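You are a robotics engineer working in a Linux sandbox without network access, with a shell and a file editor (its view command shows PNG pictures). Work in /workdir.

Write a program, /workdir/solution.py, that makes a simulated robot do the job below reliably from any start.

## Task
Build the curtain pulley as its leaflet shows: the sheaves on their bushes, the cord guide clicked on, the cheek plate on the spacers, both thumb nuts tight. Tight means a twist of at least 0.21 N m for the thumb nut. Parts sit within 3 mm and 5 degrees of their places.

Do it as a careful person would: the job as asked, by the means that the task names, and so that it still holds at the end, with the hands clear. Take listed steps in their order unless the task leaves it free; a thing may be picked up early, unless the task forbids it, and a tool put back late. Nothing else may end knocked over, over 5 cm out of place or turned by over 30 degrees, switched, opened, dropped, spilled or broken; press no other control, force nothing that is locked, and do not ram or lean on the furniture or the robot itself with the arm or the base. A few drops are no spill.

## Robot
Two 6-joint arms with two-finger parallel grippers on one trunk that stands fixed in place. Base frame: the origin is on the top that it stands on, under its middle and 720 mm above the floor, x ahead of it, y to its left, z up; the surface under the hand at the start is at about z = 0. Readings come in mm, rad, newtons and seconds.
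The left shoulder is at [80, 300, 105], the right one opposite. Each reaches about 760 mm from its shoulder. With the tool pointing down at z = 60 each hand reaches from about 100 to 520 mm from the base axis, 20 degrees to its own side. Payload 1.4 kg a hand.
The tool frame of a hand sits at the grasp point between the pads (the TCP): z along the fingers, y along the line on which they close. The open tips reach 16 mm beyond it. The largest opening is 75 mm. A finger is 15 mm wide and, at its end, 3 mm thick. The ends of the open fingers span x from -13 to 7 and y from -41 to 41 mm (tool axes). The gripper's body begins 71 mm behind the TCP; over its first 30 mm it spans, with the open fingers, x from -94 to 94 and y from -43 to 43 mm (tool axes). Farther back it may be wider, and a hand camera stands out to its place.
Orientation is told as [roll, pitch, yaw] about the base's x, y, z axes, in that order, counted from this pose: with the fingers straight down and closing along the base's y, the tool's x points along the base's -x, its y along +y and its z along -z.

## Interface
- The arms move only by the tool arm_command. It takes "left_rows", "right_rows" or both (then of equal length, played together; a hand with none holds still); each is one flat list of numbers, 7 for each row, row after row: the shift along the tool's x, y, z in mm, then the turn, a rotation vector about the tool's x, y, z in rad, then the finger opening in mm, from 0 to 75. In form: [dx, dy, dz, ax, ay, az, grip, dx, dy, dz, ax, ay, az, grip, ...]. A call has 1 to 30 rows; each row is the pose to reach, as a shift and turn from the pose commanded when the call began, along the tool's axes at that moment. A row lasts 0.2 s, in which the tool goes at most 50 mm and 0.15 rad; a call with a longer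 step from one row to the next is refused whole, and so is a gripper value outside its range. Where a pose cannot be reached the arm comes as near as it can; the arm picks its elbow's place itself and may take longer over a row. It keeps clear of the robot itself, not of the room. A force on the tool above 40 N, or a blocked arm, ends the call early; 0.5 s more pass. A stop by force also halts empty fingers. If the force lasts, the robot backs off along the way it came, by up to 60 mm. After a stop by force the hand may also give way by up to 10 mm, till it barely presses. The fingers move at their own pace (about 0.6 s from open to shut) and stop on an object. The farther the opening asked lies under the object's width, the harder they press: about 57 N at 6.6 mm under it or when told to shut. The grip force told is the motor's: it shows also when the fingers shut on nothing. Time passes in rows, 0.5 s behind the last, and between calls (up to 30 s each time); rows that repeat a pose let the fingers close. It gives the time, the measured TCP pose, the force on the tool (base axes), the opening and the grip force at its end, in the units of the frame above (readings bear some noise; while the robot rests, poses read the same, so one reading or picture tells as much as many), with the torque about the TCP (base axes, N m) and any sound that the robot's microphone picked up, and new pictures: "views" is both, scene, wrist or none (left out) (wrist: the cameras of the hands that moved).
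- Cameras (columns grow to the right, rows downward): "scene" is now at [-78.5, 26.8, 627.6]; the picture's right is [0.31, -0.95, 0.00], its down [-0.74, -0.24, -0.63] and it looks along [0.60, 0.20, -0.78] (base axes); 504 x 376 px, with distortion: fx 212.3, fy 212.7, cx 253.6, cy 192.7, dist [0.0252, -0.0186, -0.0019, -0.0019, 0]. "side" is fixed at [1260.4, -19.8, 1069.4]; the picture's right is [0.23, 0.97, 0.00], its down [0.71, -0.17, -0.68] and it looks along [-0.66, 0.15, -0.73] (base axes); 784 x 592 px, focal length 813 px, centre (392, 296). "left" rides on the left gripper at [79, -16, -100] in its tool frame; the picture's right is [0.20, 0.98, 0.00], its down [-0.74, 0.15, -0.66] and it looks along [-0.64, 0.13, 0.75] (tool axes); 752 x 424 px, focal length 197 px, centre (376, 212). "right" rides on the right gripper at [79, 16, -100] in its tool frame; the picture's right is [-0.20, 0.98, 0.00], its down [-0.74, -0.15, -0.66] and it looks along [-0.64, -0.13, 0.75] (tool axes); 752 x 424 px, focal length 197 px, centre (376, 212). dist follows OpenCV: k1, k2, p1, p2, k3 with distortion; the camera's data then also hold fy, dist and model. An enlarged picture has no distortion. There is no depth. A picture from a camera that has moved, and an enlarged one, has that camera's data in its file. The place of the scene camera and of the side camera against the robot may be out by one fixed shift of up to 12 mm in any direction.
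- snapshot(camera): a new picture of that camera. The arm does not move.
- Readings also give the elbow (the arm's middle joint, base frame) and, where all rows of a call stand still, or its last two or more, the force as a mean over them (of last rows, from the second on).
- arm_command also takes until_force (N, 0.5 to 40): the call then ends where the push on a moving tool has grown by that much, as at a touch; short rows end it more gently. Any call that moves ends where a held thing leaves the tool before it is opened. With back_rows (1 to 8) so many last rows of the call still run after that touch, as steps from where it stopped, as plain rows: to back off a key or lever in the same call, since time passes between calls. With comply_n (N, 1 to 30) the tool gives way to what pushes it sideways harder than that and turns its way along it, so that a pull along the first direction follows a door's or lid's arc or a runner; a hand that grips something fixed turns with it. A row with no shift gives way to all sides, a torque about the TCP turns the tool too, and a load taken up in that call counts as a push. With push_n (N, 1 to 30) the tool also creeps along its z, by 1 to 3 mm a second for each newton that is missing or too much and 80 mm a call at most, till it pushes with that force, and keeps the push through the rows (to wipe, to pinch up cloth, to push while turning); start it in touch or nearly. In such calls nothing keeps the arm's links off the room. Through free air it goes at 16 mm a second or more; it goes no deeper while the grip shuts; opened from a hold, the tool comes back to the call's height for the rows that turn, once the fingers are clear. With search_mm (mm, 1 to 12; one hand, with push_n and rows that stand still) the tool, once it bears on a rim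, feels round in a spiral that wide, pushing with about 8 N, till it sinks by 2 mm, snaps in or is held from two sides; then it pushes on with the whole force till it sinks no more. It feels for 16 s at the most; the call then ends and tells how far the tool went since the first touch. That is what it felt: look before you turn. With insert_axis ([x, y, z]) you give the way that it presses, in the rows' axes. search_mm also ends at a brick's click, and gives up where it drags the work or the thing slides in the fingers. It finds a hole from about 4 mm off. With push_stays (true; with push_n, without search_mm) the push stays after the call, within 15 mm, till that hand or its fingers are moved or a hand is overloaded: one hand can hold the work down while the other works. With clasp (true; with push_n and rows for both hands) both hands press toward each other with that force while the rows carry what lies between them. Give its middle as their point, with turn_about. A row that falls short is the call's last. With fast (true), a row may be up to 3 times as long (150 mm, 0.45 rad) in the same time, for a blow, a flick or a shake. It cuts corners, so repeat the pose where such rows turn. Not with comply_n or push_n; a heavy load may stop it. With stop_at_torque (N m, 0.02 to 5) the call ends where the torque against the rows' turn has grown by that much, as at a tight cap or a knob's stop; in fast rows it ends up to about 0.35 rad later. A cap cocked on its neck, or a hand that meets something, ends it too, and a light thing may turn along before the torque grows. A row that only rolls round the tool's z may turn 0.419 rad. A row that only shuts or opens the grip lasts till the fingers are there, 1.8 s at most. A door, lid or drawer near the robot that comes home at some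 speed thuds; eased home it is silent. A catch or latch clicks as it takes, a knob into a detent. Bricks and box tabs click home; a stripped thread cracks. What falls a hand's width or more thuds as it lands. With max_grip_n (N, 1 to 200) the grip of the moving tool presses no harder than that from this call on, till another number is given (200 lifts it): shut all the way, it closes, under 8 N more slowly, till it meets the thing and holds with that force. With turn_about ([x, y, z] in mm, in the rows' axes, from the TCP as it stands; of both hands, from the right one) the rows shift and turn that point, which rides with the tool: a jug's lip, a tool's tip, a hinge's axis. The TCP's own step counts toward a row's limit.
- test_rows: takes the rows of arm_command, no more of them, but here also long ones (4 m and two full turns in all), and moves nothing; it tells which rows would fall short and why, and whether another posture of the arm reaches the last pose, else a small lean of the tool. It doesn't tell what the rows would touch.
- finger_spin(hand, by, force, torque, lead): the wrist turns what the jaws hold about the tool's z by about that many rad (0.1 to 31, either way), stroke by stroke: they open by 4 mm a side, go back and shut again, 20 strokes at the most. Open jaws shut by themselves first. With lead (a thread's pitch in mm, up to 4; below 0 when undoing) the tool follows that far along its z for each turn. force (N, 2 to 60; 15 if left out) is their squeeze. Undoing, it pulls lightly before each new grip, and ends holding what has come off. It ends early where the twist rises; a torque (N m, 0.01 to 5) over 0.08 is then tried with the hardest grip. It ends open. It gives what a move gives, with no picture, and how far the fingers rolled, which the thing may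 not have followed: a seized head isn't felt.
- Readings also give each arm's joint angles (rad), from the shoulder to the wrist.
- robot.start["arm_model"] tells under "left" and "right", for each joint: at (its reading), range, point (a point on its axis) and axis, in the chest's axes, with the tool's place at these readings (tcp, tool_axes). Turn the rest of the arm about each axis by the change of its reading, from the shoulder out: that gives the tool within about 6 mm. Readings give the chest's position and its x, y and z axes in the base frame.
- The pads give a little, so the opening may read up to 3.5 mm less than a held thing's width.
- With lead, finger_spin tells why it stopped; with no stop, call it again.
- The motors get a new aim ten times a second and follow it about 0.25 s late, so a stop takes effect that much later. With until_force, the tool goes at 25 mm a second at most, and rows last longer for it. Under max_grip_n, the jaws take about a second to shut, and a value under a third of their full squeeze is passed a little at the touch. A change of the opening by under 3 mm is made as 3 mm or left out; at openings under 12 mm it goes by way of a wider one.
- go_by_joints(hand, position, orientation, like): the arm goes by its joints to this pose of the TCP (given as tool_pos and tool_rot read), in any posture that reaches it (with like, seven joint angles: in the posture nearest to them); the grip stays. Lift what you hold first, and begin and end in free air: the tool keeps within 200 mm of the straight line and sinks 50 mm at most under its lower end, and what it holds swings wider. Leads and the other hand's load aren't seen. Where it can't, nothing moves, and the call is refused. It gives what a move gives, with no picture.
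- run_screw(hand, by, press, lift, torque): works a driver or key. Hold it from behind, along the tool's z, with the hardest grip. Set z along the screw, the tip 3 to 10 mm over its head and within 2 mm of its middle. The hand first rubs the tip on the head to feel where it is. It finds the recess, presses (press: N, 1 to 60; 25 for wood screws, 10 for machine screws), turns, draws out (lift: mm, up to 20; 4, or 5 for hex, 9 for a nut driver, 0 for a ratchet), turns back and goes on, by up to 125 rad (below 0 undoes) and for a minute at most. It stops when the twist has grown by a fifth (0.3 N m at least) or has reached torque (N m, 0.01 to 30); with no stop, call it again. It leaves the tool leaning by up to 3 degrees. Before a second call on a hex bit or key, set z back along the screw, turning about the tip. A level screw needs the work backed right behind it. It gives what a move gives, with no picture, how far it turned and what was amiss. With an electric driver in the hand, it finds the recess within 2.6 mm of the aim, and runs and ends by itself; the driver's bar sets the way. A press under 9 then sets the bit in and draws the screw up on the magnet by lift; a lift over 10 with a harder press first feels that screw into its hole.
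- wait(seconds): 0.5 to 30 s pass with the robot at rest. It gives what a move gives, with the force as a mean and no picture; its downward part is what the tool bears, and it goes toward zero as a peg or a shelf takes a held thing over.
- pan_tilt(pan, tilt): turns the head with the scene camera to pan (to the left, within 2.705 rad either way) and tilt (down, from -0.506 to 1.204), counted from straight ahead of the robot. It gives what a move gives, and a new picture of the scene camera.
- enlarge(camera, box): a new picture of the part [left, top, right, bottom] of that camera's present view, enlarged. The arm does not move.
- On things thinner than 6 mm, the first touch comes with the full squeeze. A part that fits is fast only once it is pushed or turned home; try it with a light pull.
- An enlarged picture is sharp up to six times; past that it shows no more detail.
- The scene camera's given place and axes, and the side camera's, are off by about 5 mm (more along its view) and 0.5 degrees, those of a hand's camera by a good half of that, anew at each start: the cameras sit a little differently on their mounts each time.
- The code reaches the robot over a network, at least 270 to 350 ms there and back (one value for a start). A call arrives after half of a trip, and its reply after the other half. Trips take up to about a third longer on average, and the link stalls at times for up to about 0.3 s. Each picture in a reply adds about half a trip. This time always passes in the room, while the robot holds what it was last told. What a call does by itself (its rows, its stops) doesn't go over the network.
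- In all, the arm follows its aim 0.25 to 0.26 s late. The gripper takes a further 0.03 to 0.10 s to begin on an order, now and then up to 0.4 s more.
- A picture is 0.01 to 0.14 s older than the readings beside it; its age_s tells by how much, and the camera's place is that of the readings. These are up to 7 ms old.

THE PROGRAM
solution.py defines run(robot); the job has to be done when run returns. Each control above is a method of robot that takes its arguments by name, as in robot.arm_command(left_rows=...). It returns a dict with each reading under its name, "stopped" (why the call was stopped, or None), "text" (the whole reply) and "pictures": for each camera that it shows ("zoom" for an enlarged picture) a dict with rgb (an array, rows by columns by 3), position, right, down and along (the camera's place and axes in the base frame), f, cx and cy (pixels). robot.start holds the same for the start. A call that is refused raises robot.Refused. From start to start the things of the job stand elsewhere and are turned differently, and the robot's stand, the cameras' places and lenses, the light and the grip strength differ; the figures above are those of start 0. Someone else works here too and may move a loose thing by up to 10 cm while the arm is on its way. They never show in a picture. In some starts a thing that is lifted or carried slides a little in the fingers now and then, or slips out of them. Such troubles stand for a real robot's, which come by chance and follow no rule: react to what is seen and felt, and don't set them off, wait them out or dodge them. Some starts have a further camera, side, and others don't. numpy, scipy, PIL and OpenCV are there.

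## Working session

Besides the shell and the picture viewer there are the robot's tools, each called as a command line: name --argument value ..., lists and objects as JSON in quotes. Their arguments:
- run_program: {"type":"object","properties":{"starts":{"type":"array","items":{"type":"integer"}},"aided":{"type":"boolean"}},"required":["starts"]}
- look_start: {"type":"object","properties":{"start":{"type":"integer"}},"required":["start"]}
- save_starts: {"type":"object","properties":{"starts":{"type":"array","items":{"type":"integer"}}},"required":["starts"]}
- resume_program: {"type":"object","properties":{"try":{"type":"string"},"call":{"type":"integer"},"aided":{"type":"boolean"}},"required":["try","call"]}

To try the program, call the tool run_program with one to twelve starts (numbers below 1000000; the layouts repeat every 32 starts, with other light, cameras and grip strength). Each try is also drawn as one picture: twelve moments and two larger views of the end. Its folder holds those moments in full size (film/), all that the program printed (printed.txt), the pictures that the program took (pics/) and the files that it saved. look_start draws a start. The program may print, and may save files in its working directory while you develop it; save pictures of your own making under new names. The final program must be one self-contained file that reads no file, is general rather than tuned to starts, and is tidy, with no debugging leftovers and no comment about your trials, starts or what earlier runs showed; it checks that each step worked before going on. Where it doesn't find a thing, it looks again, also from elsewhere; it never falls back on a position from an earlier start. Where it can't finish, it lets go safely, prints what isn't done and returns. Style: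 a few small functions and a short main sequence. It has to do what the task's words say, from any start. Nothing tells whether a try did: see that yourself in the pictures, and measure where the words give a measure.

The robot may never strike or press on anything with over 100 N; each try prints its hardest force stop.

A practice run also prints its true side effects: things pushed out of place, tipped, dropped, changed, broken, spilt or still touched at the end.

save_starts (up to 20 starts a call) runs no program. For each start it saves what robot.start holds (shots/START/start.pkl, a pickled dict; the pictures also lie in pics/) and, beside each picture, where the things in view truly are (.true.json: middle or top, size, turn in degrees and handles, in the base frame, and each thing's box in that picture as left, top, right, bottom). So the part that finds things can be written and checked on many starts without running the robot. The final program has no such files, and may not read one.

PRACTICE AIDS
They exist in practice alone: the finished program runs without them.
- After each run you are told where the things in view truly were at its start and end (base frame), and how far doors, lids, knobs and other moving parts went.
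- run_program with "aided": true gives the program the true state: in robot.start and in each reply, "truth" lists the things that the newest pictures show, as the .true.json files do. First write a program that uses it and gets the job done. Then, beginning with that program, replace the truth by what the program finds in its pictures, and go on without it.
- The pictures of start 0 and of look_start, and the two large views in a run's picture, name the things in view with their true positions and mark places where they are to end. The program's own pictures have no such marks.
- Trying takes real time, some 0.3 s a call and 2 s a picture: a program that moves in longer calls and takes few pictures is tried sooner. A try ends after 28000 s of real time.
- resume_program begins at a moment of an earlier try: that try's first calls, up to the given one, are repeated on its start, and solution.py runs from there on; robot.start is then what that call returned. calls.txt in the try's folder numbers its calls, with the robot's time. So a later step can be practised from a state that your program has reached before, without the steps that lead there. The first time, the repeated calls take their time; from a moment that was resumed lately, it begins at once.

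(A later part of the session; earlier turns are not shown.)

```bash
cd /workdir && cat src/g_plan.py src/h_work.py
```

```text
TILTS = (0, 10, -10, 20, -20, 28, -28, 35, -35, 42, -42, 48, -48, 53)
HOVER = 35.0
# hold: the part's pose in the hand; start and end: the tool's poses.
Carry = collections.namedtuple("Carry", "cost thing arm hold start end")
NO_CARRY = Carry(np.inf, None, None, None, None, None)


def cheapest(options):
    return min(options, key=lambda option: option[0])


def backed(T, height):
    """The tool's pose drawn up by a height, and back as well where it is tilted."""
    return shifted(T, height * (EZ - T[:3, 2] * (1, 1, 0)))


def alike(kind):
    """The turns about its z that make no difference to holding or fitting a part."""
    return [yawed(a) for a in np.arange(0, 2 * np.pi - 0.01, np.pi if is_bar(kind) else np.pi / 12)]


def in_range(q, margin=0.03):
    return np.all((q > LIMITS[:, 0] + margin) & (q < LIMITS[:, 1] - margin))


def clearance(arm, q, obstacles, gap, load=None):
    """How far the arm at q, and the load (a kind of part and its pose in the hand), stay from the top and the obstacles."""
    balls, chain = body_balls(arm.side, round(gap)), arm.chain(q)
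    frames = chain[balls[:, 0].astype(int)]
    points, radii = np.einsum("nij,nj->ni", frames[:, :3, :3], balls[:, 1:4]) + frames[:, :3, 3], balls[:, 4]
    tips, outer = (radii < 4), balls[:, 0] > 2
    room = min(40, (points[:, 2] - radii + 10 * tips).min(),
               (norm(points - apply(chain[0], (0, 0, 70))) - radii - 75)[outer].min())
    if load:
        carried = apply(chain[-1] @ load[1], load[0].shape.points[::len(load[0].shape.points) // 40])
        points, radii = np.vstack([points, carried]), np.r_[radii, np.zeros(len(carried))]
        room = min(room, carried[:, 2].min())
    for shape, T in obstacles:
        local = apply(inv(T), points)
        if (norm(local) - radii).min() < shape.radius + room + arm.doubt:
            room = min(room, (shape.distance(local) - radii).min() - arm.doubt)
    return room


def route(arm, goal, obstacles):
    """Joint angles that lead round the obstacles to a goal, with more room the farther the hand is from both ends."""
    start = arm.angles()
    ends = [(q, clearance(arm, q, obstacles, arm.gap, arm.load) - 1) for q in (start, goal)]

    def between(a, b, step):
        return np.linspace(a, b, int(np.abs(b - a).max() / step) + 2)[1:]

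    def free(a, b):
        return all(in_range(q, -0.03) and clearance(arm, q, obstacles, arm.gap, arm.load)
                   >= min(25, *(room + 50 * np.abs(q - end).max() for end, room in ends))
                   for q in RANDOM.permutation(between(a, b, 0.035)))

    def raised(q, by):
        return q - np.array([0, 0.4, 0.7, -0.3, 0, 0]) * by

    trees = [[[q]] + [[q, raised(q, by)] for by in (0.15, 0.3, 0.6) if free(q, raised(q, by))] for q in (start, goal)]
    pairs = sorted(itertools.product(*trees), key=lambda pair: len(pair[0]) + len(pair[1]))
    for attempt in range(1500):
        for out, back in pairs:
            if free(out[-1], back[-1]):
                path = out + back[::-1]
                return [q for a, b in zip(path, path[1:]) for q in between(a, b, 0.09)]
        aim = np.clip(start + (goal - start) * RANDOM.random() + RANDOM.normal(0, 0.5, 6), *LIMITS.T)
        grown, other = trees[attempt % 2], trees[1 - attempt % 2]
        near = min(grown, key=lambda branch: norm(branch[-1] - aim))
        new, pairs = near + [near[-1] + (aim - near[-1]) * min(1, 0.6 / norm(aim - near[-1]))], []
        if free(near[-1], new[-1]):
            grown.append(new)
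            pairs = [(new, min(other, key=lambda branch: norm(branch[-1] - new[-1])))[::-1 if attempt % 2 else 1]]
    raise Failure("no free way for the arm")


def tool_axes(tilt, lean=0):
    """The tool closing along y, tilted about that line with its fingers toward x, and leaning out of it (degrees)."""
    return turn(-EY * np.radians(tilt)) @ turn(EX * np.radians(lean)) @ DOWN


def holds(thing, rough):
    """The ways to hold a thing, cheapest first: a cost and its pose in the hand. Rough ones are askew or off centre."""
    kind, rest = thing.kind, thing.rest
    upright, spare = abs(rest.T[2, 2]) > 0.99, max(kind.size[0] / 2 - 30, 0)
    tips = max(rest.tips, 0.5 - thing.stance[2, 3])
    leans = (0, 14, -14, 26, -26, 35, -35) if rough and upright else (0,)
    offsets = np.linspace(-spare, spare, 5) if rough and spare else (0,)
    options = []
    for tilt, lean, offset, half_turn in itertools.product(TILTS, leans, offsets, (0,) if upright else (0, np.pi)):
        axes = turn(EZ * half_turn) @ tool_axes(tilt, lean)
        lowest = (np.array([(5.2, 0, 15.4), (-7.7, 0, 14.2)]) @ axes[2]).min() - abs(axes[2, 1]) * rest.width / 2
        stretch = max(abs(tilt) - 42, 0) * 0.4
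        place = apply(rest.T, (offset, 0, kind.size[2] / 2)) - axes @ (-2, 0, 7 + stretch)
        place[2] = tips + stretch - lowest
        options.append(((tilt / 14) ** 2 + abs(lean) / 4 + abs(offset) / 12, inv(pose(place, axes)) @ rest.T))
    return sorted(options, key=lambda option: option[0])


def best_pose(arm, poses, obstacles, gap, above, load=None):
    """The cheapest of the tool poses that the arm can come down to from above(pose): its cost and the pose."""
    options = []
    for T in poses:
        q = arm.solve(T)
        if in_range(q) and in_range(high := arm.solve(above(T))):
            slack = min(np.min([q, high] - LIMITS[:, 0]), np.min(LIMITS[:, 1] - [q, high]))
            options.append((20 * max(0.2 - slack, 0) + abs(q[5]) * 0.5, T, q, high))
    best = (np.inf, None)
    for cost, T, q, high in sorted(options, key=lambda option: option[0]):
        if cost < best[0]:
            room = min(clearance(arm, q, obstacles, gap), clearance(arm, high, obstacles, gap, load))
            if room > 0.5:
                best = cheapest([best, (cost + max(30 / (room + 1) - 30 / 11, 0), T)])
    return best


def plan_carry(bench, thing, goals, above, rough=False, limit=np.inf):
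    """The cheapest way under a limit to carry a thing to one of some poses."""
    obstacles, width, best = bench.obstacles(thing), thing.rest.width, NO_CARRY._replace(cost=limit)
    alikes = [thing.stance @ S @ thing.rest.T for S in (alike(thing.kind) if abs(thing.rest.T[2, 2]) > 0.99 else [np.eye(4)])]
    for (cost, hold), arm in itertools.product(holds(thing, rough), bench.arms):
        if cost < best.cost:
            fetch, start = best_pose(arm, alikes @ inv(hold), obstacles, min(width + 18, OPEN), lambda T: backed(T, HOVER))
            if cost + fetch < best.cost:
                bring, end = best_pose(arm, goals @ inv(hold), obstacles, width + 8, above, (thing.kind, hold))
                best = cheapest([best, Carry(cost + fetch + bring, thing, arm, hold, start, end)])
    return best if best.arm else NO_CARRY


def plan_seating(bench, thing, seat):
    """The cheapest way to carry a thing straight to its seat."""
    goals = [bench.frame @ pose(seat.place) @ S for S in alike(seat.kind)]
    return plan_carry(bench, thing, goals, lambda T: shifted(T, EZ * (max(seat.entry + 14, 64) - seat.place[2])), limit=40)


def free_spots(bench, thing, toward):
    """Places on the top with room for a thing and a hand, in easy reach of the arms nearest to it and to a goal."""
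    grid = np.array([(x, y, 0) for x in range(140, 560, 20) for y in range(-460, 461, 20)], float)
    room = np.min([shape.distance(apply(inv(T), grid + EZ * z)) for z in (3, 7, 19)
                   for shape, T in bench.obstacles(thing)], 0) - thing.kind.size[0] / 2
    cost = np.maximum(70 - room, 0) / 10 + 100 * (room < 18) + norm(grid - thing.T[:3, 3]) / 400
    for place in (thing.T[:3, 3], toward):
        reach = norm(grid[:, :2] - (60, np.copysign(300, place[1])))
        cost += np.maximum(np.abs(reach - 330) - 60, 0) / 15
    spots = []
    for place in grid[np.argsort(cost)]:
        if len(spots) < 8 and all(norm(place - spot) > 65 for spot in spots):
            spots.append(place)
    return spots


def landings(kind, rest, spot):
    """The poses in which a part may be let go at a spot, to end in a rest. The guide rights itself from a lean."""
    tilts = (0, 0.52, -0.52) if kind is GUIDE else (0,)
    turns = [np.eye(4)] if is_bar(kind) or rest is kind.rests[0] else alike(kind)[::2]
    leaning = [pose(axes=turn(EX * tilt)) @ rest.T @ S for tilt in tilts for S in turns]
    return [yawed(a, spot) @ shifted(T, -EZ * apply(T, kind.shape.points)[:, 2].min())
            for T in leaning for a in np.arange(0, 2 * np.pi, np.pi / 12)]


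def plan_staging(bench, thing, seat):
    """The cheapest way to set a thing down where it lies better for its seat: both carries' cost, the first, and its rest."""
    kind, best = thing.kind, (np.inf, NO_CARRY, None)
    for rest in kind.rests[:1] if thing.rest.T[2, 2] > -0.5 else kind.rests[1:2]:
        for spot in free_spots(bench, thing, apply(bench.frame, seat.place)):
            first = plan_carry(bench, thing, landings(kind, rest, spot), lambda T: backed(T, HOVER), True, min(best[0], 45))
            if first.arm:
                moved = Thing(kind, rest, levelled(first.end @ first.hold @ inv(rest.T)))
                then = copy.copy(bench)
                then.loose = [moved if other is thing else other for other in bench.loose]
                best = cheapest([best, (first.cost + min(plan_seating(then, moved, seat).cost, 50), first, rest)])
    return best


PARKED = np.array([1.9, 0.15, 0.8, 1.45, 0, 0])
TOP = np.array([(x, y, 10) for x in range(-20, 861, 20) for y in range(-640, 641, 20) if np.hypot(x - 60, abs(y) - 300) < 780])


class Bench:
    """The arms and all that is known of the things round them."""

    def __init__(self, robot):
        self.robot, self.arms = robot, [Arm(robot, name) for name in ("right", "left")]
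        self.frame, self.fixtures, self.loose, self.seated, self.misses = None, {MAST: np.eye(4)}, [], [], []

    def parts(self, *without):
        return ([(thing.kind.shape, thing.T) for thing in self.loose if thing not in without]
                + [(seat.kind.shape, self.frame @ pose(seat.place)) for seat in self.seated])

    def obstacles(self, *without):
        return list(self.fixtures.items()) + [(FRAME, self.frame)] * (self.frame is not None) + self.parts(*without)

    def missing(self):
        """The kind of each part that is still needed and not known to lie anywhere."""
        kinds = [seat.kind for seat in STEPS if seat not in self.seated]
        for thing in self.loose:
            if thing.kind in kinds:
                kinds.remove(thing.kind)
        return kinds

    def go(self, arm, q, *without):
        stopped = arm.follow(route(arm, q, self.obstacles(*without)))
        if stopped:
            raise Failure(f"the {arm.name} arm was stopped: {stopped}")

    def park(self, *arms):
        for arm in arms:
            goal = PARKED * (arm.side, 1, 1, 1, 1, 1)
            if np.abs(arm.angles() - goal).max() > 0.15:
                self.go(arm, goal)

    def travel(self, arm, T, *without):
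        self.park(*[other for other in self.arms if other is not arm])
        self.go(arm, arm.solve(T), *without)


def scene_view(bench, pan, places, times):
    lens = View(bench.robot.pan_tilt(pan=pan, tilt=1.0)["pictures"]["scene"])
    return panorama(bench.robot, "scene", lens, places, times)


def rise(bench):
    """Find the leaflet, and lift both hands away from it and over its height."""
    for pan in (0, -0.4, 0.4):
        leaflet = find_leaflet(scene_view(bench, pan, TOP[:1], 1), [link for arm in bench.arms for link in arm.body()])
        if leaflet is not None:
            break
    else:
        raise Failure("the leaflet is not to be seen")
    bench.fixtures[LEAFLET] = leaflet
    for arm in bench.arms:
        path = [arm.angles()]
        while len(path) < 15 and clearance(arm, path[-1], bench.obstacles(), OPEN) < 35:
            steps = [path[-1] + 0.03 * np.r_[unit(np.array(way)), 0, 0, 0] for way in itertools.product((-1, 0, 1), repeat=3)]
            path.append(max(steps, key=lambda q: clearance(arm, q, bench.obstacles(), OPEN)))
        arm.follow(path)
        bench.go(arm, np.r_[path[-1][0], PARKED[1:]])
    bench.fixtures[BEHIND] = leaflet


def take_in(bench, view, others):
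    """Add the missing parts that a view shows to the loose ones, the clearest first."""
    masks, others = colour_masks(view), others + bench.obstacles()
    found = [fit for kind in {kind.name: kind for kind in bench.missing()}.values()
             for fit in find_parts(view, masks, kind, bench.frame, others)]
    for thing, _ in sorted(found, key=lambda fit: -fit[1]):
        apart = all(shape.distance(apply(inv(T), [thing.middle]))[0] > 4 for shape, T in bench.parts())
        if apart and thing.kind in bench.missing() and sum(norm(thing.middle - miss) < 8 for miss in bench.misses) < 2:
            bench.loose.append(thing)
            if thing.stance[2, 3] == BATTENS:
                bench.fixtures[REST] = levelled(thing.stance)


def survey(bench):
    """Find the frame and the loose parts with the scene camera. Returns which places of the top it showed."""
    for pan in (0, 0.4, -0.4):
        view = scene_view(bench, pan, TOP, 5)
        frame = find_frame(view, colour_masks(view))
        if frame is not None:
            break
    else:
        raise Failure("the frame is not to be seen")
    view.camera = shifted(view.camera, -EZ * frame[2, 3])
    if bench.frame is not None and norm(frame[:2, 3] - bench.frame[:2, 3]) > 10:
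        for arm in bench.arms:
            arm.errors, arm.doubt = np.zeros(18), DOUBT
    bench.frame, bodies = levelled(frame), [link for arm in bench.arms for link in arm.body()]
    known, bench.loose = bench.loose, []
    hiding = bodies + [(shape, T) for shape, T in bench.obstacles() if shape is not REST]
    take_in(bench, view, bodies)
    for thing in known:
        if thing.kind in bench.missing() and not shows(view, np.array([thing.middle]), hiding)[0]:
            bench.loose.append(thing)
    return shows(view, TOP, hiding)


def lookouts(bench, arm, count):
    """Poses of a hand, high over the top and in free air, each with its joint angles and its camera's view."""
    found, obstacles = [], bench.obstacles()
    for _ in range(count):
        q = RANDOM.uniform((-1.3, -0.4, 0.9, 0.3, -0.5, -2), (1.3, 1.3, 2.2, 1.45, 0.5, 2))
        T, lens = arm.chain(q)[-1], copy.copy(arm.lens)
        lens.camera = T @ arm.mount
        if 120 < T[2, 3] < 300 and T[2, 2] < -0.6 and clearance(arm, q, obstacles, OPEN) > 35:
            found.append((q, T, lens))
    return found


def explore(bench, shown):
    """Look for missing parts with the hands' cameras, first where the scene camera could not see."""
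    wanted = np.where(shown, 0.1, 1.0) * np.exp(-(norm(TOP - bench.frame[:3, 3]) / 480) ** 6)
    for shape, T in bench.obstacles():
        wanted *= shape.distance(apply(inv(T), TOP)) > 5
    options = []
    for arm in bench.arms:
        for _, T, lens in lookouts(bench, arm, 600):
            near = shows(lens, TOP, [(hand_shape(OPEN), T)] + bench.obstacles()) & (norm(TOP - lens.camera[:3, 3]) < 430)
            options.append((arm, T, near))
    for _ in range(10):
        if not bench.missing():
            break
        arm, T, near = max(options, key=lambda option: wanted @ option[2])
        arm.grip(OPEN)
        bench.travel(arm, T)
        arm.lens.camera = arm.tool() @ arm.mount
        take_in(bench, panorama(bench.robot, arm.name, arm.lens, TOP[near], 2.5), [arm.hand()])
        wanted[near] *= 0.05


def frame_viewpoints(bench, arm, count):
    """Tool poses, far apart and in a short round, from which the hand's camera sees most of the frame."""
    options = [(q, T) for q, T, lens in lookouts(bench, arm, 12000)
               if np.all(np.abs(lens.project(bench.frame[:3, 3]) - lens.centre + (0, 45)) < (70, 45))
               and norm(lens.camera[:3, 3] - bench.frame[:3, 3]) < 380]
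    if len(options) < count:
        raise Failure(f"the {arm.name} hand finds no place to look at the frame from")
    chosen = [min(options, key=lambda option: norm(option[1][:3, 3] - bench.frame[:3, 3]))]
    while len(chosen) < count:
        chosen.append(max(options, key=lambda option: min(norm((option[0] - q) * (2, 1, 1, 1, 1, 0.5)) for q, _ in chosen)))
    return [T for _, T in chosen[:1] + sorted(chosen[1:], key=lambda option: option[0][5])]


def fit_errors(arm, sightings):
    """The arm's errors that best explain where the tool truly was at some joint angles."""
    spread = np.repeat([0.04, 0.04, 12, 0.015, 0.7, 0.004], 3)

    def misfit(x):
        gaps = [inv(T) @ arm.chain(q, x * spread)[-1] for q, T in sightings]
        return np.concatenate([np.r_[D[:3, 3] / 0.5, turn_of(D) / 0.002] for D in gaps] + [x])

    return least_squares(misfit, arm.errors / spread, loss="soft_l1", f_scale=2).x * spread


def tune(bench, arm):
    """Learn where the camera sits from a look at the fingers, and the arm's errors from looks at the frame."""
    arm.grip(OPEN)
    looks, mounts, sightings = [], [], []
    for T in frame_viewpoints(bench, arm, 6):
        bench.travel(arm, T)
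        shape, tool = arm.hand()
        if len(mounts) < 2:
            view = arm.look(apply(tool, (0, 0, -5)), 58)
            seen, score = best_fit(view, shape, [tool], 12, [5, 5, 5, 0.003, 0.003, 0.003], level=False)
            mounts.append((score, inv(seen) @ view.camera))
            arm.mount = max(mounts, key=lambda mount: mount[0])[1]
        looks.append((arm.angles(), arm.look(bench.frame[:3, 3], 135)))
        sightings = []
        for q, view in looks:
            tool = arm.chain(q)[-1]
            view.camera = tool @ arm.mount
            others = [(shape, tool)] + bench.parts()
            F, score = refine([view], FRAME, bench.frame, LOOSE, others, 6)
            if score < 0.8:
                guesses = [bench.frame @ pose(axes=turn(v)) for v in RANDOM.normal(0, 0.04, (40, 3))]
                F, score = best_fit(view, FRAME, guesses, 70, LOOSE, others, level=False, reach=8, keep=6)
            if score > 0.75:
                sightings.append((q, bench.frame @ inv(F) @ tool))
        arm.errors = fit_errors(arm, sightings)
    if sum(norm(arm.chain(q)[-1][:3, 3] - T[:3, 3]) < 3 for q, T in sightings) < 4:
        arm.errors = np.zeros(18)
        raise Failure(f"the {arm.name} hand's camera did not make out the frame")
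    arm.doubt = 0
```

```bash
cd /workdir && cat src/i_hands.py src/w_main.py src/x_*.py
```

```text
def look_at(arm, kind, T, margin):
    return arm.look(apply(T, (0, 0, kind.size[2] / 2)), kind.size[0] * 0.4 + margin + 6)


def close_on(arm, kind, rest, T):
    """Grip a part that is seen at T."""
    arm.grip(0)
    if abs(arm.value("finger_gap") - rest.width + 1) > 5:
        raise Failure(f"the {kind.name} is not in the hand")
    held = inv(arm.tool()) @ T
    arm.load = (kind, shifted(held, -EY * apply(held, (0, 0, kind.size[2] / 2))[1]))


def pick(bench, carry):
    """Look at a thing from close by, grip it and lift it."""
    thing, arm, kind = carry.thing, carry.arm, carry.thing.kind
    arm.grip(thing.rest.width + 18)
    bench.travel(arm, backed(carry.start, HOVER))
    guess = carry.start @ carry.hold
    spread = [4, 4, 4, 0.008, 0.008, 0.1 if kind.period or thing.rest is not kind.rests[0] else 0.001]
    view, others = look_at(arm, kind, guess, 14), [arm.hand()] + bench.obstacles(thing)
    T, _ = best_fit(view, kind.shape, spun(kind, guess), 14, spread, others, level=False)
    T, score = polish(view, kind.shape, [T], spread, others)
    if score < 0.62:
        bench.loose.remove(thing)
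        bench.misses.append(thing.middle)
        raise Failure(f"the {kind.name} is not where it was")
    aligned = T if is_bar(kind) else pose(T[:3, 3], guess[:3, :3])
    target = aligned @ inv(carry.hold)
    for height, within in ((22, 1.5), (8, None), (0, 1.0)):
        arm.move(backed(target, height), within)
    close_on(arm, kind, thing.rest, T)
    bench.loose.remove(thing)
    arm.move(backed(target, HOVER))


def see_load(bench, arm):
    """Measure how the part sits in the hand. Returns the view."""
    (kind, hold), (fingers, tool) = arm.load, arm.hand()
    view, others = look_at(arm, kind, tool @ hold, 12), [(fingers, tool)] + bench.obstacles()
    spread = [3, 0.7, 3, 0.01, 0.05, 0.01] if kind is not NUT else [3, 0.7, 3, 0.03, 0.05, 0.05]
    T, _ = refine([view], kind.shape, tool @ hold, spread, others, 2.5, tool[:3, :3])
    T, score = polish(view, kind.shape, [tool @ hold, T], spread, others, tool[:3, :3])
    if score < 0.72:
        guesses = [G for a in np.arange(-0.6, 0.61, 0.1) for G in spun(kind, tool @ pose(axes=turn(EY * a)) @ hold)]
        slid, _ = best_fit(view, kind.shape, guesses, 12, spread, others, False, keep=5, axes=tool[:3, :3])
        slid, other = polish(view, kind.shape, [slid], spread, others, tool[:3, :3])
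        T, score = (slid, other) if other > score + 0.05 else (T, score)
    if score < 0.55 or arm.value("finger_gap") < 10:
        raise Failure(f"the {kind.name} is not seen in the hand")
    arm.load = (kind, inv(tool) @ T)
    return view


def see_seat(bench, arm, seat, views, others):
    """Measure the pose of a seat from where the hand is."""
    views, others = [arm.look(apply(bench.frame, seat.place), 90)] + views, [arm.hand()] + bench.parts() + others
    spread = [4, 4, 4, 0.02, 0.02, 0.02]
    frame, score = refine(views, FRAME, bench.frame, spread, others, 3)
    if score < 0.7:
        guesses = [bench.frame @ yawed(a) for a in np.linspace(-0.2, 0.2, 15)]
        frame, _ = best_fit(views[0], FRAME, guesses, 25, LOOSE, others, False, 4, 5)
        frame, score = refine(views, FRAME, frame, spread, others, 2)
    if score < 0.6:
        raise Failure("the frame is not where it was")
    if norm(frame[:2, 3] - bench.frame[:2, 3]) > 6 or abs(heading(inv(bench.frame) @ frame)) > 0.04:
        bench.frame = levelled(frame)
    return frame @ pose(seat.place)


def sight(bench, arm, seat):
    """The pose that the held part is to have in its seat, and how far above that it is."""
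    view = see_load(bench, arm)
    held = arm.tool() @ arm.load[1]
    place = see_seat(bench, arm, seat, [view], [(seat.kind.shape, held)])
    local = inv(place) @ held
    angle = np.round(heading(local) / np.pi) * np.pi if is_bar(seat.kind) else heading(local)
    return place @ yawed(angle), local[2, 3]


def swayed(arm, goal, height, side=0.0, tilt=0.0, lane=0.0):
    """The tool's pose that holds the part over its goal: shifted and tilted toward one finger, and shifted across that."""
    toward = unit(arm.tool()[:3, 1] * (1, 1, 0))
    across = np.cross(EZ, toward)
    return pose(apply(goal, EZ * height) + toward * side + across * lane, turn(across * tilt) @ goal[:3, :3]) @ inv(arm.load[1])


def line_up(bench, arm, seat, rim):
    """Bring the held part just over its pins. Returns the pose that it is to have in its seat."""
    goal, height = sight(bench, arm, seat)
    for above in (10, 3, 3)[bool(height < rim + 12):]:
        arm.move(swayed(arm, goal, rim + above), 1.0)
        goal, height = sight(bench, arm, seat)
        if above == 3 and norm((inv(goal) @ arm.tool() @ arm.load[1])[:2, 3]) < 1:
            break
    return goal


def enter(bench, arm, seat):
    """Start the held part on its pins: straight, or else tilted and slid to and fro over them till its bore catches."""
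    rim = seat.entry - seat.place[2]
    sweep = [(3, 1), (0, 1), (-3, 1), (-6, 1), (-4, 0), (-3, -1), (0, -1), (3, -1), (6, -1), (4, 0)]
    for lanes in ((0, 2, -2), (1, -1, 3, -3), (0, -2, 2)):
        goal = line_up(bench, arm, seat, rim)
        for lane in (None,) * (seat.kind.shape is not SHEAVE) + lanes:
            if lane is None:
                arm.push(*[swayed(arm, goal, rim + z) for z in (2, -2, -5)], force=(0, 0, 2), pace=0.05)
            else:
                path = [swayed(arm, goal, rim - 1, side, 0.13 * tilt, lane) for side, tilt in sweep]
                arm.push(swayed(arm, goal, rim + 2, 3, 0.13, lane), *path, swayed(arm, goal, rim - 3),
                         force=[0] + [3] * (len(path) + 1), pace=0.4)
            goal, height = sight(bench, arm, seat)
            if height < rim - 3:
                return goal, height
        arm.push(swayed(arm, goal, rim + 6))
    raise Failure(f"the {seat.kind.name} did not go on")


def is_down(bench, seat, height, slack):
    """Whether a part at a height over its seat is as far down as pushing gets it. The guide has to have clicked."""
    clicked = any(sound in arm.heard for arm in bench.arms for sound in ("snap", "click"))
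    return height < slack + THREAD * (seat.kind is NUT) and (clicked or seat.kind is not GUIDE)


def work_down(bench, arm, seat, goal, height):
    """Slide the held part down its pins; where it sticks, rock it under a growing push. Then let it go."""
    depth, hold, forces = THREAD * (seat.kind is NUT), arm.load[1], [0, 2, 5, 8, 11, 14, 17, 21, 25, 30]
    rocking = [(0, 0)] + [(0, 1), (-1, 1), (-1, 0), (0, -1), (1, -1), (1, 0)] * 2 + [(0, 0)]
    try:
        while forces:
            before, share = height, np.clip((height - depth) / 5, 0, 1)
            if forces[0]:
                arm.push(*[swayed(arm, goal, height - 3, 6 * share * side, 0.11 * share * tilt) for side, tilt in rocking],
                         force=forces[0], pace=0.5)
            if not forces[0] or (share == 1 and seat.kind.shape is not SHEAVE):
                arm.push(arm.tool(), swayed(arm, goal, depth - 3), pace=0.12, until_force=6)
            goal, height = sight(bench, arm, seat)
            if is_down(bench, seat, height, 1.0) or norm(turn_of(inv(hold) @ arm.load[1])[:2]) > 0.1:
                break
            if height > before - 2 or not forces[0]:
                forces.pop(0)
    finally:
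        let_go(arm)


def let_go(arm):
    """Stop pushing, open the fingers and draw back."""
    arm.push(arm.tool(), pace=0.2)
    arm.grip(arm.value("finger_gap") + 10)
    arm.load = None
    tool = arm.tool()
    arm.push(tool @ pose((0, 0, -18)), backed(tool, HOVER), pace=0.3)


def see_seated(bench, arm, seat):
    """The pose of a seat, and that of the part on its pins or None, as seen from the open hand."""
    kind, T = seat.kind, bench.frame @ pose(seat.place)
    view = look_at(arm, kind, T, 20)
    place = see_seat(bench, arm, seat, [], [(kind.shape, T)])
    heights = np.arange(0, seat.entry - seat.place[2] + 1, 3)
    others = [arm.hand(), (FRAME, place @ inv(pose(seat.place)))] + bench.parts()
    spread = [1, 1, 3, 0.03, 0.03, 0.1 if kind is NUT else 0.005]
    fits = [best_fit(view, kind.shape, spun(kind, place @ pose(EZ * z)), 2.5, spread, others, False, 1.5, 1) for z in heights]
    T, _ = max(fits, key=lambda fit: fit[1] - norm((inv(place) @ fit[0])[:2, 3]) / 25)
    T, score = polish(view, kind.shape, [T], spread, others)
    return place, T if score > 0.6 and norm((inv(place) @ T)[:2, 3]) < 3 else None


def come_over(bench, seat, height):
    """Bring an open hand over a part that is at a height on its pins. Returns the carry by which it would hold it."""
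    rest = seat.kind.rests[0]
    carry = plan_seating(bench, Thing(seat.kind, rest, bench.frame @ pose(seat.place + EZ * height)), seat)
    if carry.arm is None:
        raise Failure(f"there is no room to take the {seat.kind.name} on its pins")
    carry.arm.grip(rest.width + 14)
    bench.travel(carry.arm, backed(carry.start, HOVER + 10))
    return carry


def settle(bench, arm, seat):
    """See that a part is down on its pins; if it is not, take it again and work it down. False if it is not there."""
    place, T = see_seated(bench, arm, seat)
    for _ in range(4):
        if T is None:
            return False
        local = inv(place) @ T
        if is_down(bench, seat, local[2, 3], 1.8) and local[2, 2] > np.cos(0.07):
            return True
        carry = come_over(bench, seat, local[2, 3])
        arm = carry.arm
        place, T = see_seated(bench, arm, seat)
        if T is not None:
            level = pose(T[:3, 3], (carry.start @ carry.hold)[:3, :3])
            T = T @ yawed(0 if is_bar(seat.kind) else heading(inv(T) @ level))
            for height, within in ((22, 1.5), (0, 1.0)):
                arm.move(backed(level @ inv(carry.hold), height), within, pace=0.4)
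            close_on(arm, seat.kind, seat.kind.rests[0], T)
            work_down(bench, arm, seat, *sight(bench, arm, seat))
            place, T = see_seated(bench, arm, seat)
    raise Failure(f"the {seat.kind.name} does not go down")


def set_down(bench, arm, end, rest):
    """Set the held part down on the top, where the tool at end holds it, to lie in a rest."""
    kind, hold = arm.load
    bench.travel(arm, backed(end, HOVER))
    with contextlib.suppress(Failure):
        see_load(bench, arm)
    lowest = apply(end @ arm.load[1], kind.shape.points)[:, 2].min()
    for height in (8, 0):
        arm.move(backed(shifted(end, -EZ * lowest), height), 1.5, pace=0.3)
    let_go(arm)
    bench.loose.append(Thing(kind, rest, levelled(end @ hold @ inv(rest.T))))


def put_aside(bench, arm):
    """Set the held part down wherever there is room."""
    (kind, hold), near = arm.load, np.array([300, 150 * arm.side, 0])
    for rest in kind.rests:
        for spot in free_spots(bench, Thing(kind, rest, pose(near)), near):
            _, end = best_pose(arm, landings(kind, rest, spot) @ inv(hold), bench.obstacles(), rest.width + 10,
                               lambda T: backed(T, HOVER), arm.load)
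            if end is not None:
                return set_down(bench, arm, end, rest)
    raise Failure(f"there is no room to put the {kind.name} down")


def fetch(bench, seat):
    """Pick up a part for a seat, setting it down elsewhere first where it lies badly. Returns the carry."""
    for _ in range(4):
        things = [thing for thing in bench.loose if thing.kind is seat.kind]
        if not things:
            raise Failure(f"no {seat.kind.name} is to be found")
        direct = cheapest(plan_seating(bench, thing, seat) for thing in things)
        cost, first, rest = cheapest(plan_staging(bench, thing, seat) for thing in things) if direct.cost > 9 else (9, None, None)
        if cost + 2 < direct.cost:
            pick(bench, first)
            set_down(bench, first.arm, first.end, rest)
        elif direct.arm:
            pick(bench, direct)
            return direct
    raise Failure(f"no hand can bring the {seat.kind.name} to its seat")


def put_on(bench, seat):
    """Fetch a part and put it on its pins. Returns the arm that did it."""
    carry = fetch(bench, seat)
    bench.travel(carry.arm, shifted(carry.end, EZ * (max(seat.entry + 14, 64) - seat.place[2])))
    work_down(bench, carry.arm, seat, *enter(bench, carry.arm, seat))
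    return carry.arm


def plan_strokes(bench, seat):
    """The arm, the hold and the headings of the longest clockwise stroke that turns a nut on its stud."""
    place, obstacles, options = bench.frame @ pose(seat.place), bench.obstacles(), []
    angles = np.arange(2 * np.pi, -2 * np.pi, -0.13)
    for (cost, hold), arm in itertools.product(holds(Thing(NUT, NUT.rests[0], place), False)[:11], bench.arms):
        free = [best_pose(arm, [place @ yawed(a) @ inv(hold)], obstacles, 42, lambda T: backed(T, HOVER))[0] < 12 for a in angles]
        for ok, run in itertools.groupby(zip(free, angles), lambda pair: pair[0]):
            stroke = [a for _, a in run][1:-1]
            if ok and len(stroke) > 4:
                options.append((cost + 100 / min(len(stroke), 25), arm, hold, stroke[max(len(stroke) - 25, 0) // 2:][:25]))
    if not options:
        raise Failure("no hand can turn the thumb nut")
    return cheapest(options)[1:]


def twist(arm, path, stride):
    """Turn the held nut along a path, by strides while it runs freely. Returns how far along it got, and the torque."""
    done, torque = 0, 0.0
    while done < len(path) - 1 and torque < TIGHT:
        ahead = path[done + 1:done + 1 + (stride if torque < 0.16 else 1)]
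        arm.push(*ahead, force=3, pace=1)
        done, axis = done + len(ahead), arm.tool()[:3, 2]
        torque = arm.value("ft_torque") @ axis / axis[2]
    return done, torque


def tighten(bench, seat):
    """Screw a nut down, stroke by stroke, until it is tight."""
    arm, hold, angles = plan_strokes(bench, seat)
    advance = (angles[0] - angles[-1]) / (2 * np.pi) * PITCH
    arm.grip(42)
    bench.travel(arm, backed(bench.frame @ yawed(angles[0], seat.place + EZ * THREAD) @ inv(hold), HOVER))
    for _ in range(int(THREAD / advance) + 8):
        place, T = see_seated(bench, arm, seat)
        if T is None:
            raise Failure("the thumb nut is not seen on its stud")
        height = (inv(place) @ T)[2, 3]
        path = [place @ yawed(a, EZ * max(height - 1, 0)) @ inv(hold) for a in angles]
        arm.move(path[0], 1.5, pace=0.5)
        arm.grip(0)
        done, torque = twist(arm, path, len(path) if height - advance > 1.7 else 2)
        arm.push(arm.tool(), pace=0.5)
        arm.grip(42)
        if torque >= TIGHT and height - advance < 2.5:
            return arm.move(backed(arm.tool(), HOVER), pace=0.5)
        arm.push(*[shifted(T, EZ * 2) for T in path[done::-1]], pace=1)
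    raise Failure("the thumb nut does not come tight")


def withdraw(bench):
    """Lift the hands out from among the things, the empty ones open, and park the arms."""
    for arm in bench.arms:
        if arm.load and arm.grip(0) < 10:
< truncated lines 308-633 >
...th', [])
    for x in t:
        if any(n in x['name'] for n in names): say('   TRUTH', x['name'], x['centre'], 'yaw', x['yaw'], 'tilt', x['tilt'], x['foot_top_z'], {k: v for k, v in x.items() if k not in ('name', 'centre', 'yaw', 'tilt', 'foot_top_z', 'box', 'size')})
def outside(robot, place, radius, tag, camera='side'):
    if camera not in robot.start['pictures'] and camera != 'scene': camera = 'scene'
    v = View(robot.snapshot(camera=camera)['pictures'][camera]); c = v.project(np.array(place, float)); h = max(radius * v.f / norm(place - v.camera[:3, 3]), v.size[1] / 12)
    p = robot.enlarge(camera=camera, box=[int(a) for a in (c[0] - h * 1.33, c[1] - h, c[0] + h * 1.33, c[1] + h)])['pictures']['zoom']
    SHOT[0] += 1; cv2.imwrite('f%03d_out_%s.jpg' % (SHOT[0], tag), p['rgb'][:, :, ::-1])

_sight, _see_seated = sight, see_seated
def sight(bench, arm, seat):
    G, h = _sight(bench, arm, seat); D = inv(G) @ arm.tool() @ arm.load[1]
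    say('  sight', D[:3, 3].round(1), 'tilt', np.degrees(turn_of(D)).round(1)); return G, h
def see_seated(bench, arm, seat):
    P, T = _see_seated(bench, arm, seat)
    if T is None: say('  seated NONE'); return P, T
    D = inv(P) @ T; say('  seated', D[:3, 3].round(1), 'tilt', np.degrees(D[:2, 2]).round(1)); return P, T
for n in ('tune','pick','enter','work_down','let_go','tighten','twist','set_down'): traced(n)
def run(robot):
    robot=Counted(robot)
    if CK: bench=restore(robot,CK)
    else:
        bench=Bench(robot); true_bench(bench,robot.start['truth'])
        for arm in bench.arms[::-1]:
            tune(bench,arm); say(arm.errors*np.repeat([100,100,1,100,1,100],3), vec(inv(arm.told_mount)@arm.mount))
    for seat in STEPS:
        while seat not in bench.seated:
            checkpoint(bench,seat.kind.name)
            things=[t for t in bench.loose if t.kind is seat.kind]
            direct=cheapest(plan_seating(bench,t,seat) for t in things)
            if direct.cost>9:
                st=cheapest(plan_staging(bench,t,seat) for t in things)
                if st[0]+2<direct.cost:
                    say('stage',st[0],st[1].arm.name); set_down(bench,st[1],st[2]); tell(st[1].arm,seat.kind.name); continue
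            say('plan',seat.kind.name,direct.cost,direct.arm.name)
            seat_part(bench,direct,seat); tell(direct.arm,seat.kind.name)
            if seat.kind is NUT: checkpoint(bench,'loose'); tighten(bench,seat)
    checkpoint(bench,'end')
LIMIT=99
for n in ('find_frame','find_leaflet','find_parts'): quiet(n)
for n in ('tune','pick','enter','work_down','tighten','set_down','explore','survey','put_aside','come_over'): traced(n)
_take_in,_do_step,_run,_tune,_twist,_pick=take_in,do_step,run,tune,twist,pick
def take_in(bench,view,others):
    _take_in(bench,view,others); SHOT[0]+=1; im=view.rgb[:,:,::-1].copy()
    pickle.dump((cv2.imencode('.png',view.rgb)[1],view.f,view.centre,view.camera),open('view%03d.pkl'%SHOT[0],'wb'))
    for sh,T in bench.obstacles():
        for u in view.outline(sh,T)[1]: cv2.circle(im,(int(u[0]),int(u[1])),1,(0,255,0),-1)
    cv2.imwrite('f%03d_survey.jpg'%SHOT[0],im)
    say('found',[(t.kind.name.split()[-1][:3],[r is t.rest for r in t.kind.rests].index(True),*map(int,t.middle)) for t in bench.loose],'frame',bench.frame[:2,3],'MISSING',[k.name for k in bench.missing()])
def tune(bench,arm): _tune(bench,arm); say('errors',arm.errors*np.repeat([100,100,1,100,1,100],3), vec(inv(arm.told_mount)@arm.mount))
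def twist(*a):
    r=_twist(*a); say('  twisted',r[0],'%.2f'%r[1]); return r
def pick(bench,c): say('plan %s %.0f t%.0f'%(c.arm.name[0],c.cost,np.degrees(np.arccos(-c.start[2,2])))); _pick(bench,c)
def do_step(bench,seat):
    if seat in bench.seated: return
    if len(bench.seated)>=LIMIT: raise Failure("limit")
    if bench.frame is not None: checkpoint(bench,seat.kind.name)
    _do_step(bench,seat)
def run(robot):
    global Bench
    robot=Counted(robot)
    if CK: b=restore(robot,CK); Bench=lambda r:b
    try: _run(robot)
    except Exception: print(traceback.format_exc()[-1500:])
    say('END',robot.n)

def run(robot):
    np.set_printoptions(precision=2,suppress=True,linewidth=200)
    R=Arm(robot,'left')
    r=robot.enlarge(camera='left',box=[300,130,450,280]); print(list(r.keys()),r['pictures']['zoom']['rgb'].shape,r['pictures']['zoom']['f'])
    r=robot.enlarge(camera='left',box=[340,130,410,200]); print(r['pictures']['zoom']['rgb'].shape,r['pictures']['zoom']['f'])
    def st(tag): print(tag,R.reading()[:3,3],np.degrees(turn_of(R.reading()[:3,:3]@DOWN)),R.value('contact_force'),R.value('ft_torque'),R.reply['stopped'],R.reply['clock'])
    def rel(d,**kw):
        d=R.reading()[:3,:3].T@np.array(d,float)
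        R.reply=robot.arm_command(left_rows=[*map(float,d),0,0,0,0]*kw.pop('n',1),**kw)
    R.grip(0)
    for P in ((230,180,0),(400,380,0)):
        R.move(pose(np.array(P)+(0,0,80),DOWN)); st('above'); R.move(pose(np.array(P)+(0,0,35),DOWN),within=.5); st('near')
        for k in range(14): rel((0,0,-4)); st('down %d'%k)
        for k in range(6): rel((0,0,4)); st('up %d'%k)
        for k in range(4): rel((2,0,0)); st('x %d'%k)
        R.move(pose(np.array(P)+(0,0,35),DOWN),within=.5); st('near')
        R.move(pose(np.array(P)+(0,0,0),DOWN),until_force=6); st('until6'); print(R.reply['text'][:300])
        rel((0,0,0),push_n=25,n=20); st('push25'); print(R.reply['text'][:300])
        rel((0,0,0),n=3); st('after')
        R.move(pose(np.array(P)+(0,0,80),DOWN)); st('above')

def panorama(robot, times=5.0):
    wide = robot.pan_tilt(pan=0.0, tilt=1.0)["pictures"]["scene"]
    view = View(wide)
    grid = np.stack(np.meshgrid(np.arange(-20, 821, 20), np.arange(-620, 621, 20), [10]), -1).reshape(-1, 3)
    grid = grid[np.hypot(grid[:, 0] - 60, np.abs(grid[:, 1]) - 300) < 760]
    pixels = np.clip(view.project(grid), 0, view.size - 1)
    tile = (view.size / times).astype(int)
    low = pixels.min(0).astype(int)
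    cells = np.unique(((pixels - low) // (tile - 3)).astype(int), axis=0)
    tiles=[]
    for cell in cells:
        corner = np.minimum(low + cell * (tile - 3), view.size - tile)
        tiles.append(robot.enlarge(camera="scene", box=[int(a) for a in (*corner, *(corner + tile))])["pictures"]["zoom"])
    return wide,tiles
def run(robot):
    L,R=Arm(robot,'left'),Arm(robot,'right')
    for a in (L,R):
        q=joints(a.side,a.read(),-.1)
        a.by_joints(np.array([q[0],-0.3,1.9,1.45,0,0])); a.by_joints(np.array([1.7*a.side,-0.3,1.9,1.45,0,0]))
    w,t=panorama(robot); LOG.append((w,t)); save(); print(len(t))
for n in ('tune','pick','insert','press','let_go','feel'): traced(n)
def run(robot):
    robot=Counted(robot); bench=restore(robot,CK); rng=np.random.default_rng(3)
    for seat in STEPS[2:4]:
        goals=[bench.frame@pose(seat.place)@S for S in alike(seat.kind)]
        plans=[(plan_carry(bench,t,goals,seat.entry-seat.place[2]+16),t) for t in bench.things if t.kind is seat.kind and not t.seat]
        (cost,arm,hold,start,end),thing=min(plans,key=lambda p:p[0][0]); say('plan',seat.kind.name,cost)
        pick(bench,arm,thing,hold,start)
        local = inv(bench.frame) @ end @ arm.load[1]; local=yawed(heading(local)+.13,seat.place); drop=21
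        bench.travel(arm, bench.frame @ shifted(local, EZ * (drop + 16)) @ inv(arm.load[1]), thing)
        def seen(tag):
            F=sight(bench,arm,thing,seat); D=inv(F@pose(seat.place))@arm.tool()@arm.load[1]
            say(tag,'seen',D[:3,3].round(2),'tilt',np.degrees(D[:2,2]).round(1),'F',arm.value('contact_force')); return F@shifted(local,EZ*drop),D[2,3]-drop
        def at(x,z,tilt,u): return pose(rim[:3,3]+u*x+EZ*z,turn(np.cross(EZ,u)*tilt)@rim[:3,:3])@H
        def way(a): return np.array([np.cos(a),np.sin(a),0])
        rim,z=seen('start'); H=inv(arm.load[1])
        u=unit(arm.tool()[:3,1]*(1,1,0))
        for k in range(3):
            arm.move(shifted(rim,EZ*3)@H,1.0); rim,z=seen('above')
            arm.push(shifted(rim,EZ*2)@H,shifted(rim,-EZ*9)@H); rim,z=seen('peck')
            if z<-2.5: break
            arm.push(shifted(rim,EZ*4)@H)
        else:
            arm.move(at(2,3,0.1,u),1.0)
            arm.push(at(2,-6,0.1,u),at(-7,-6,0.1,u),at(-4,-6,0.03,u),at(0,-7,0,u),pace=0.04); _,z=seen('in')
        arm.push(at(7,z,0,u),at(-7,z,0,u),at(0,z-10,0,u)); _,z=seen('locked')
        fix=np.eye(3)
        for k in range(7):
            lead=z-30-k*4
            def A(R): return pose(rim[:3,3]+EZ*(lead-z),R@fix@rim[:3,:3])@H
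            def B(R): return shifted(pose(rim[:3,3],R@fix@rim[:3,:3])@H,EZ*lead)
            if seat.kind is WHITE: arm.push(*[B(turn(EZ*t)) for t in (0,.35,-.35,.35,0)],pace=.7)
            else: arm.push(*[B(turn(np.cross(EZ,u)*t)) for t in (0,.1,-.1,.1,-.1,0)],pace=.5)
            _,z=seen('cycle'); H=inv(arm.load[1]); part=arm.tool()@arm.load[1]; fix=turn(np.cross(part[:3,2],rim[:3,2]))@fix
            if z<-20.6: break
        tell(arm,seat.kind.name,'bush')
        arm.push(arm.tool()); let_go(arm,40); tell(arm,seat.kind.name)
        thing.seat,thing.stance,thing.rest=seat,bench.frame,pose(seat.place)
for n in ('tune','pick','let_go'): traced(n)
def run(robot):
    robot=Counted(robot); bench=restore(robot,CK)
    for seat in STEPS[8:9]:
        goals=[bench.frame@pose(seat.place)@S for S in alike(seat.kind)]
        plans=[(plan_carry(bench,t,goals,seat.entry-seat.place[2]+16),t) for t in bench.things if t.kind is seat.kind and not t.seat]
        (cost,arm,hold,start,end),thing=min(plans,key=lambda p:p[0][0]); say('plan',seat.kind.name,cost,arm.name,arm.solve(end))
        pick(bench,arm,thing,hold,start)
        local = inv(bench.frame) @ end @ arm.load[1]; local=yawed(heading(local),seat.place); drop=20
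        bench.travel(arm, bench.frame @ shifted(local, EZ * (drop + 16)) @ inv(arm.load[1]), thing)
        def seen(tag):
            F=sight(bench,arm,thing,seat); D=inv(F@pose(seat.place))@arm.tool()@arm.load[1]
            say(tag,'seen',D[:3,3].round(2),'tilt',np.degrees(D[:2,2]).round(1),'F',arm.value('contact_force')); return F@shifted(local,EZ*drop),D[2,3]-drop
        rim,z=seen('start'); H=inv(arm.load[1])
        arm.move(shifted(rim,EZ*3)@H,1.0); rim,z=seen('above'); H=inv(arm.load[1])
        arm.push(shifted(rim,EZ*2)@H,shifted(rim,-EZ*9)@H); rim,z=seen('peck')
        tell(arm,'nut')
        arm.push(shifted(rim,-EZ*14)@H); rim,z=seen('peck2')
        tell(arm,'nut')
        thing.seat=seat
        checkpoint(bench,'nuton')
        for k in range(4):
            r=robot.finger_spin(hand=arm.name,by=31 if k else 6,force=15,torque=0.3,lead=1.25); arm.reply=r; CLOCK[0]=r['clock']
            say('SPIN',r['stopped'],r['text'].split('clock')[0][:600]); say([k for k in r if k not in robot.start]); say(arm.tool()[:3,3],arm.angles(),arm.value('finger_gap'),arm.value('contact_force'),arm.value('ft_torque'))
            tell(arm,'nut','plate','frame'); outside(robot,apply(bench.frame,seat.place),60,'nut')
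            if r['stopped']: break
def run(robot):
    robot=Counted(robot); bench=restore(robot,CK); arm=bench.arms[0]; seat=STEPS[8]
    thing=[t for t in bench.things if t.seat is seat][0]; thing.seat=None
    def seen(tag):
        F=sight(bench,arm,thing,seat); D=inv(F@pose(seat.place))@arm.tool()@arm.load[1]
        say(tag,'seen',D[:3,3].round(2),'yaw %.1f'%np.degrees(heading(D)),'tilt',np.degrees(D[:2,2]).round(1),'F',arm.value('contact_force'),'T',arm.value('ft_torque'),'gap',arm.value('finger_gap')); return F@pose(seat.place),D
    def nut():
        t=[x for x in robot.snapshot(camera=arm.name)['truth'] if 'nut' in x['name'] and x['centre'][2]>20 or 'frame' in x['name']]; return [(x['centre'],x['yaw'],x['tilt']) for x in t]
    S,D=seen('start'); H=inv(arm.load[1]); a0=heading(D)
    arm.push(S@yawed(a0,(0,0,4))@H); S,D=seen('down')
    z=7; arm.push(arm.tool())
    for k in range(16):
        a1=a0+3.4
        arm.grip(40)
        arm.follow([arm.solve(S@yawed(a,(0,0,z+1))@H) for a in np.linspace(a0,a1,10)[1:]],fast=True,pace=3)
        arm.move(S@yawed(a1,(0,0,z))@H,1.5)
        g=arm.grip(0)
        r=arm.follow([arm.solve(S@yawed(a,(0,0,z-(3 if k<2 else 1)))@H) for a in np.linspace(a1,a0,27)[1:]],touching=True,stop_at_torque=0.15)
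        say('stroke',k,g,r,arm.value('ft_torque'),arm.value('contact_force'),arm.tool()[:3,3],nut()); z=max(z-3.4*1.25/6.28,0)
        if r: break
    checkpoint(bench,'snug')
    N=inv(S)@arm.tool()@inv(H); a=heading(N); say('a',a,a0)
    arm.grip(40); arm.move(S@yawed(a0+1.7,(0,0,1))@H,1.5); arm.grip(0); a=a0+1.7
    for k in range(24):
        a-=0.05
        arm.follow([arm.solve(S@yawed(a,(0,0,1))@H)]*4,touching=True)
        say('tight %.2f'%(heading(inv(S)@arm.tool()@inv(H))-a0-1.7),'%.2f'%(a-a0-1.7),arm.value('ft_torque'),arm.value('contact_force'),nut())
    arm.grip(45); say(nut())
def run(robot):
    robot=Counted(robot); bench=restore(robot,CK)
    for seat,order in zip(STEPS[2:4],ORDERS):
        carry=cheapest(plan_seating(bench,t,seat) for t in bench.loose if t.kind is seat.kind); arm=carry.arm
        pick(bench,carry); bench.travel(arm,shifted(carry.end,EZ*45))
        def seen():
            DEPTH[0]+=1; G,h=_sight(bench,arm,seat); DEPTH[0]-=1; D=inv(G)@arm.tool()@arm.load[1]; E=np.degrees(turn_of(inv(H0)@arm.load[1]))
            return G,h,'%.1f(%.1f %.1f|%.0f %.0f|in %.0f|%.0fN)'%(h,D[0,3],D[1,3],*np.degrees(turn_of(D))[:2],E[1],arm.value('contact_force')[2])
        def truth():
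            t=robot.snapshot(camera=arm.name)['truth']; c=apply(bench.frame,seat.place); return [(x['name'][:3],x['centre'][2],x['yaw'],x['tilt']) for x in t if ('bush' in x['name'] or 'sheave' in x['name']) and norm(x['centre'][:2]-c[:2])<20]
        G=enter(bench,arm,seat); H0=arm.load[1]; G,h,s=seen(); G0=G; say('TRIAL in',s,truth(),'hold',vec(H0))
        for how,F in order:
            u=unit(arm.tool()[:3,1]*(1,1,0)); ax=np.cross(EZ,u); P=pose(G[:3,3],G0[:3,:3])
            def at(side=0,tilt=0,tw=0,al=0): return pose(apply(P,EZ*(h-3))+u*side+ax*al,turn(ax*tilt)@turn(EZ*tw)@P[:3,:3])@inv(H0)
            if how=='twist': path=[at(tw=t) for t in (0,.3,-.3,.3,-.3,0)]
            if how=='rock': path=[at(0,t) for t in (0,.12,-.12,.12,-.12,0)]
            if how=='rocks': path=[at(s,t) for s,t in ((0,0),(0,.12),(-7,.12),(-7,0),(0,-.12),(7,-.12),(7,0),(0,.12),(-7,.12),(-7,0),(0,-.12),(7,-.12),(7,0),(0,0))]
            if how=='both': path=[at(0,t,w) for t,w in ((0,0),(.12,.15),(-.12,.3),(.12,0),(-.12,-.3),(.12,-.15),(0,0))]
            arm.push(*path,force=F,pace=.5); G,h,s=seen(); say('TRIAL',how,F,s,truth())
            if h<.8 or abs(np.degrees(turn_of(inv(H0)@arm.load[1]))[1])>10: break
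        arm.push(arm.tool()); let_go(arm,35); say('TRIAL end',truth()); bench.seated.append(seat)
ORDERS=[[('twist',8),('twist',12),('twist',12),('rocks',8),('rocks',12),('both',12),('both',16),('both',16),('rocks',16),('twist',20),('both',20)],
[('rocks',6),('rocks',10),('rock',10),('rocks',14),('both',14),('twist',14),('both',18),('both',18),('twist',22)]]
```

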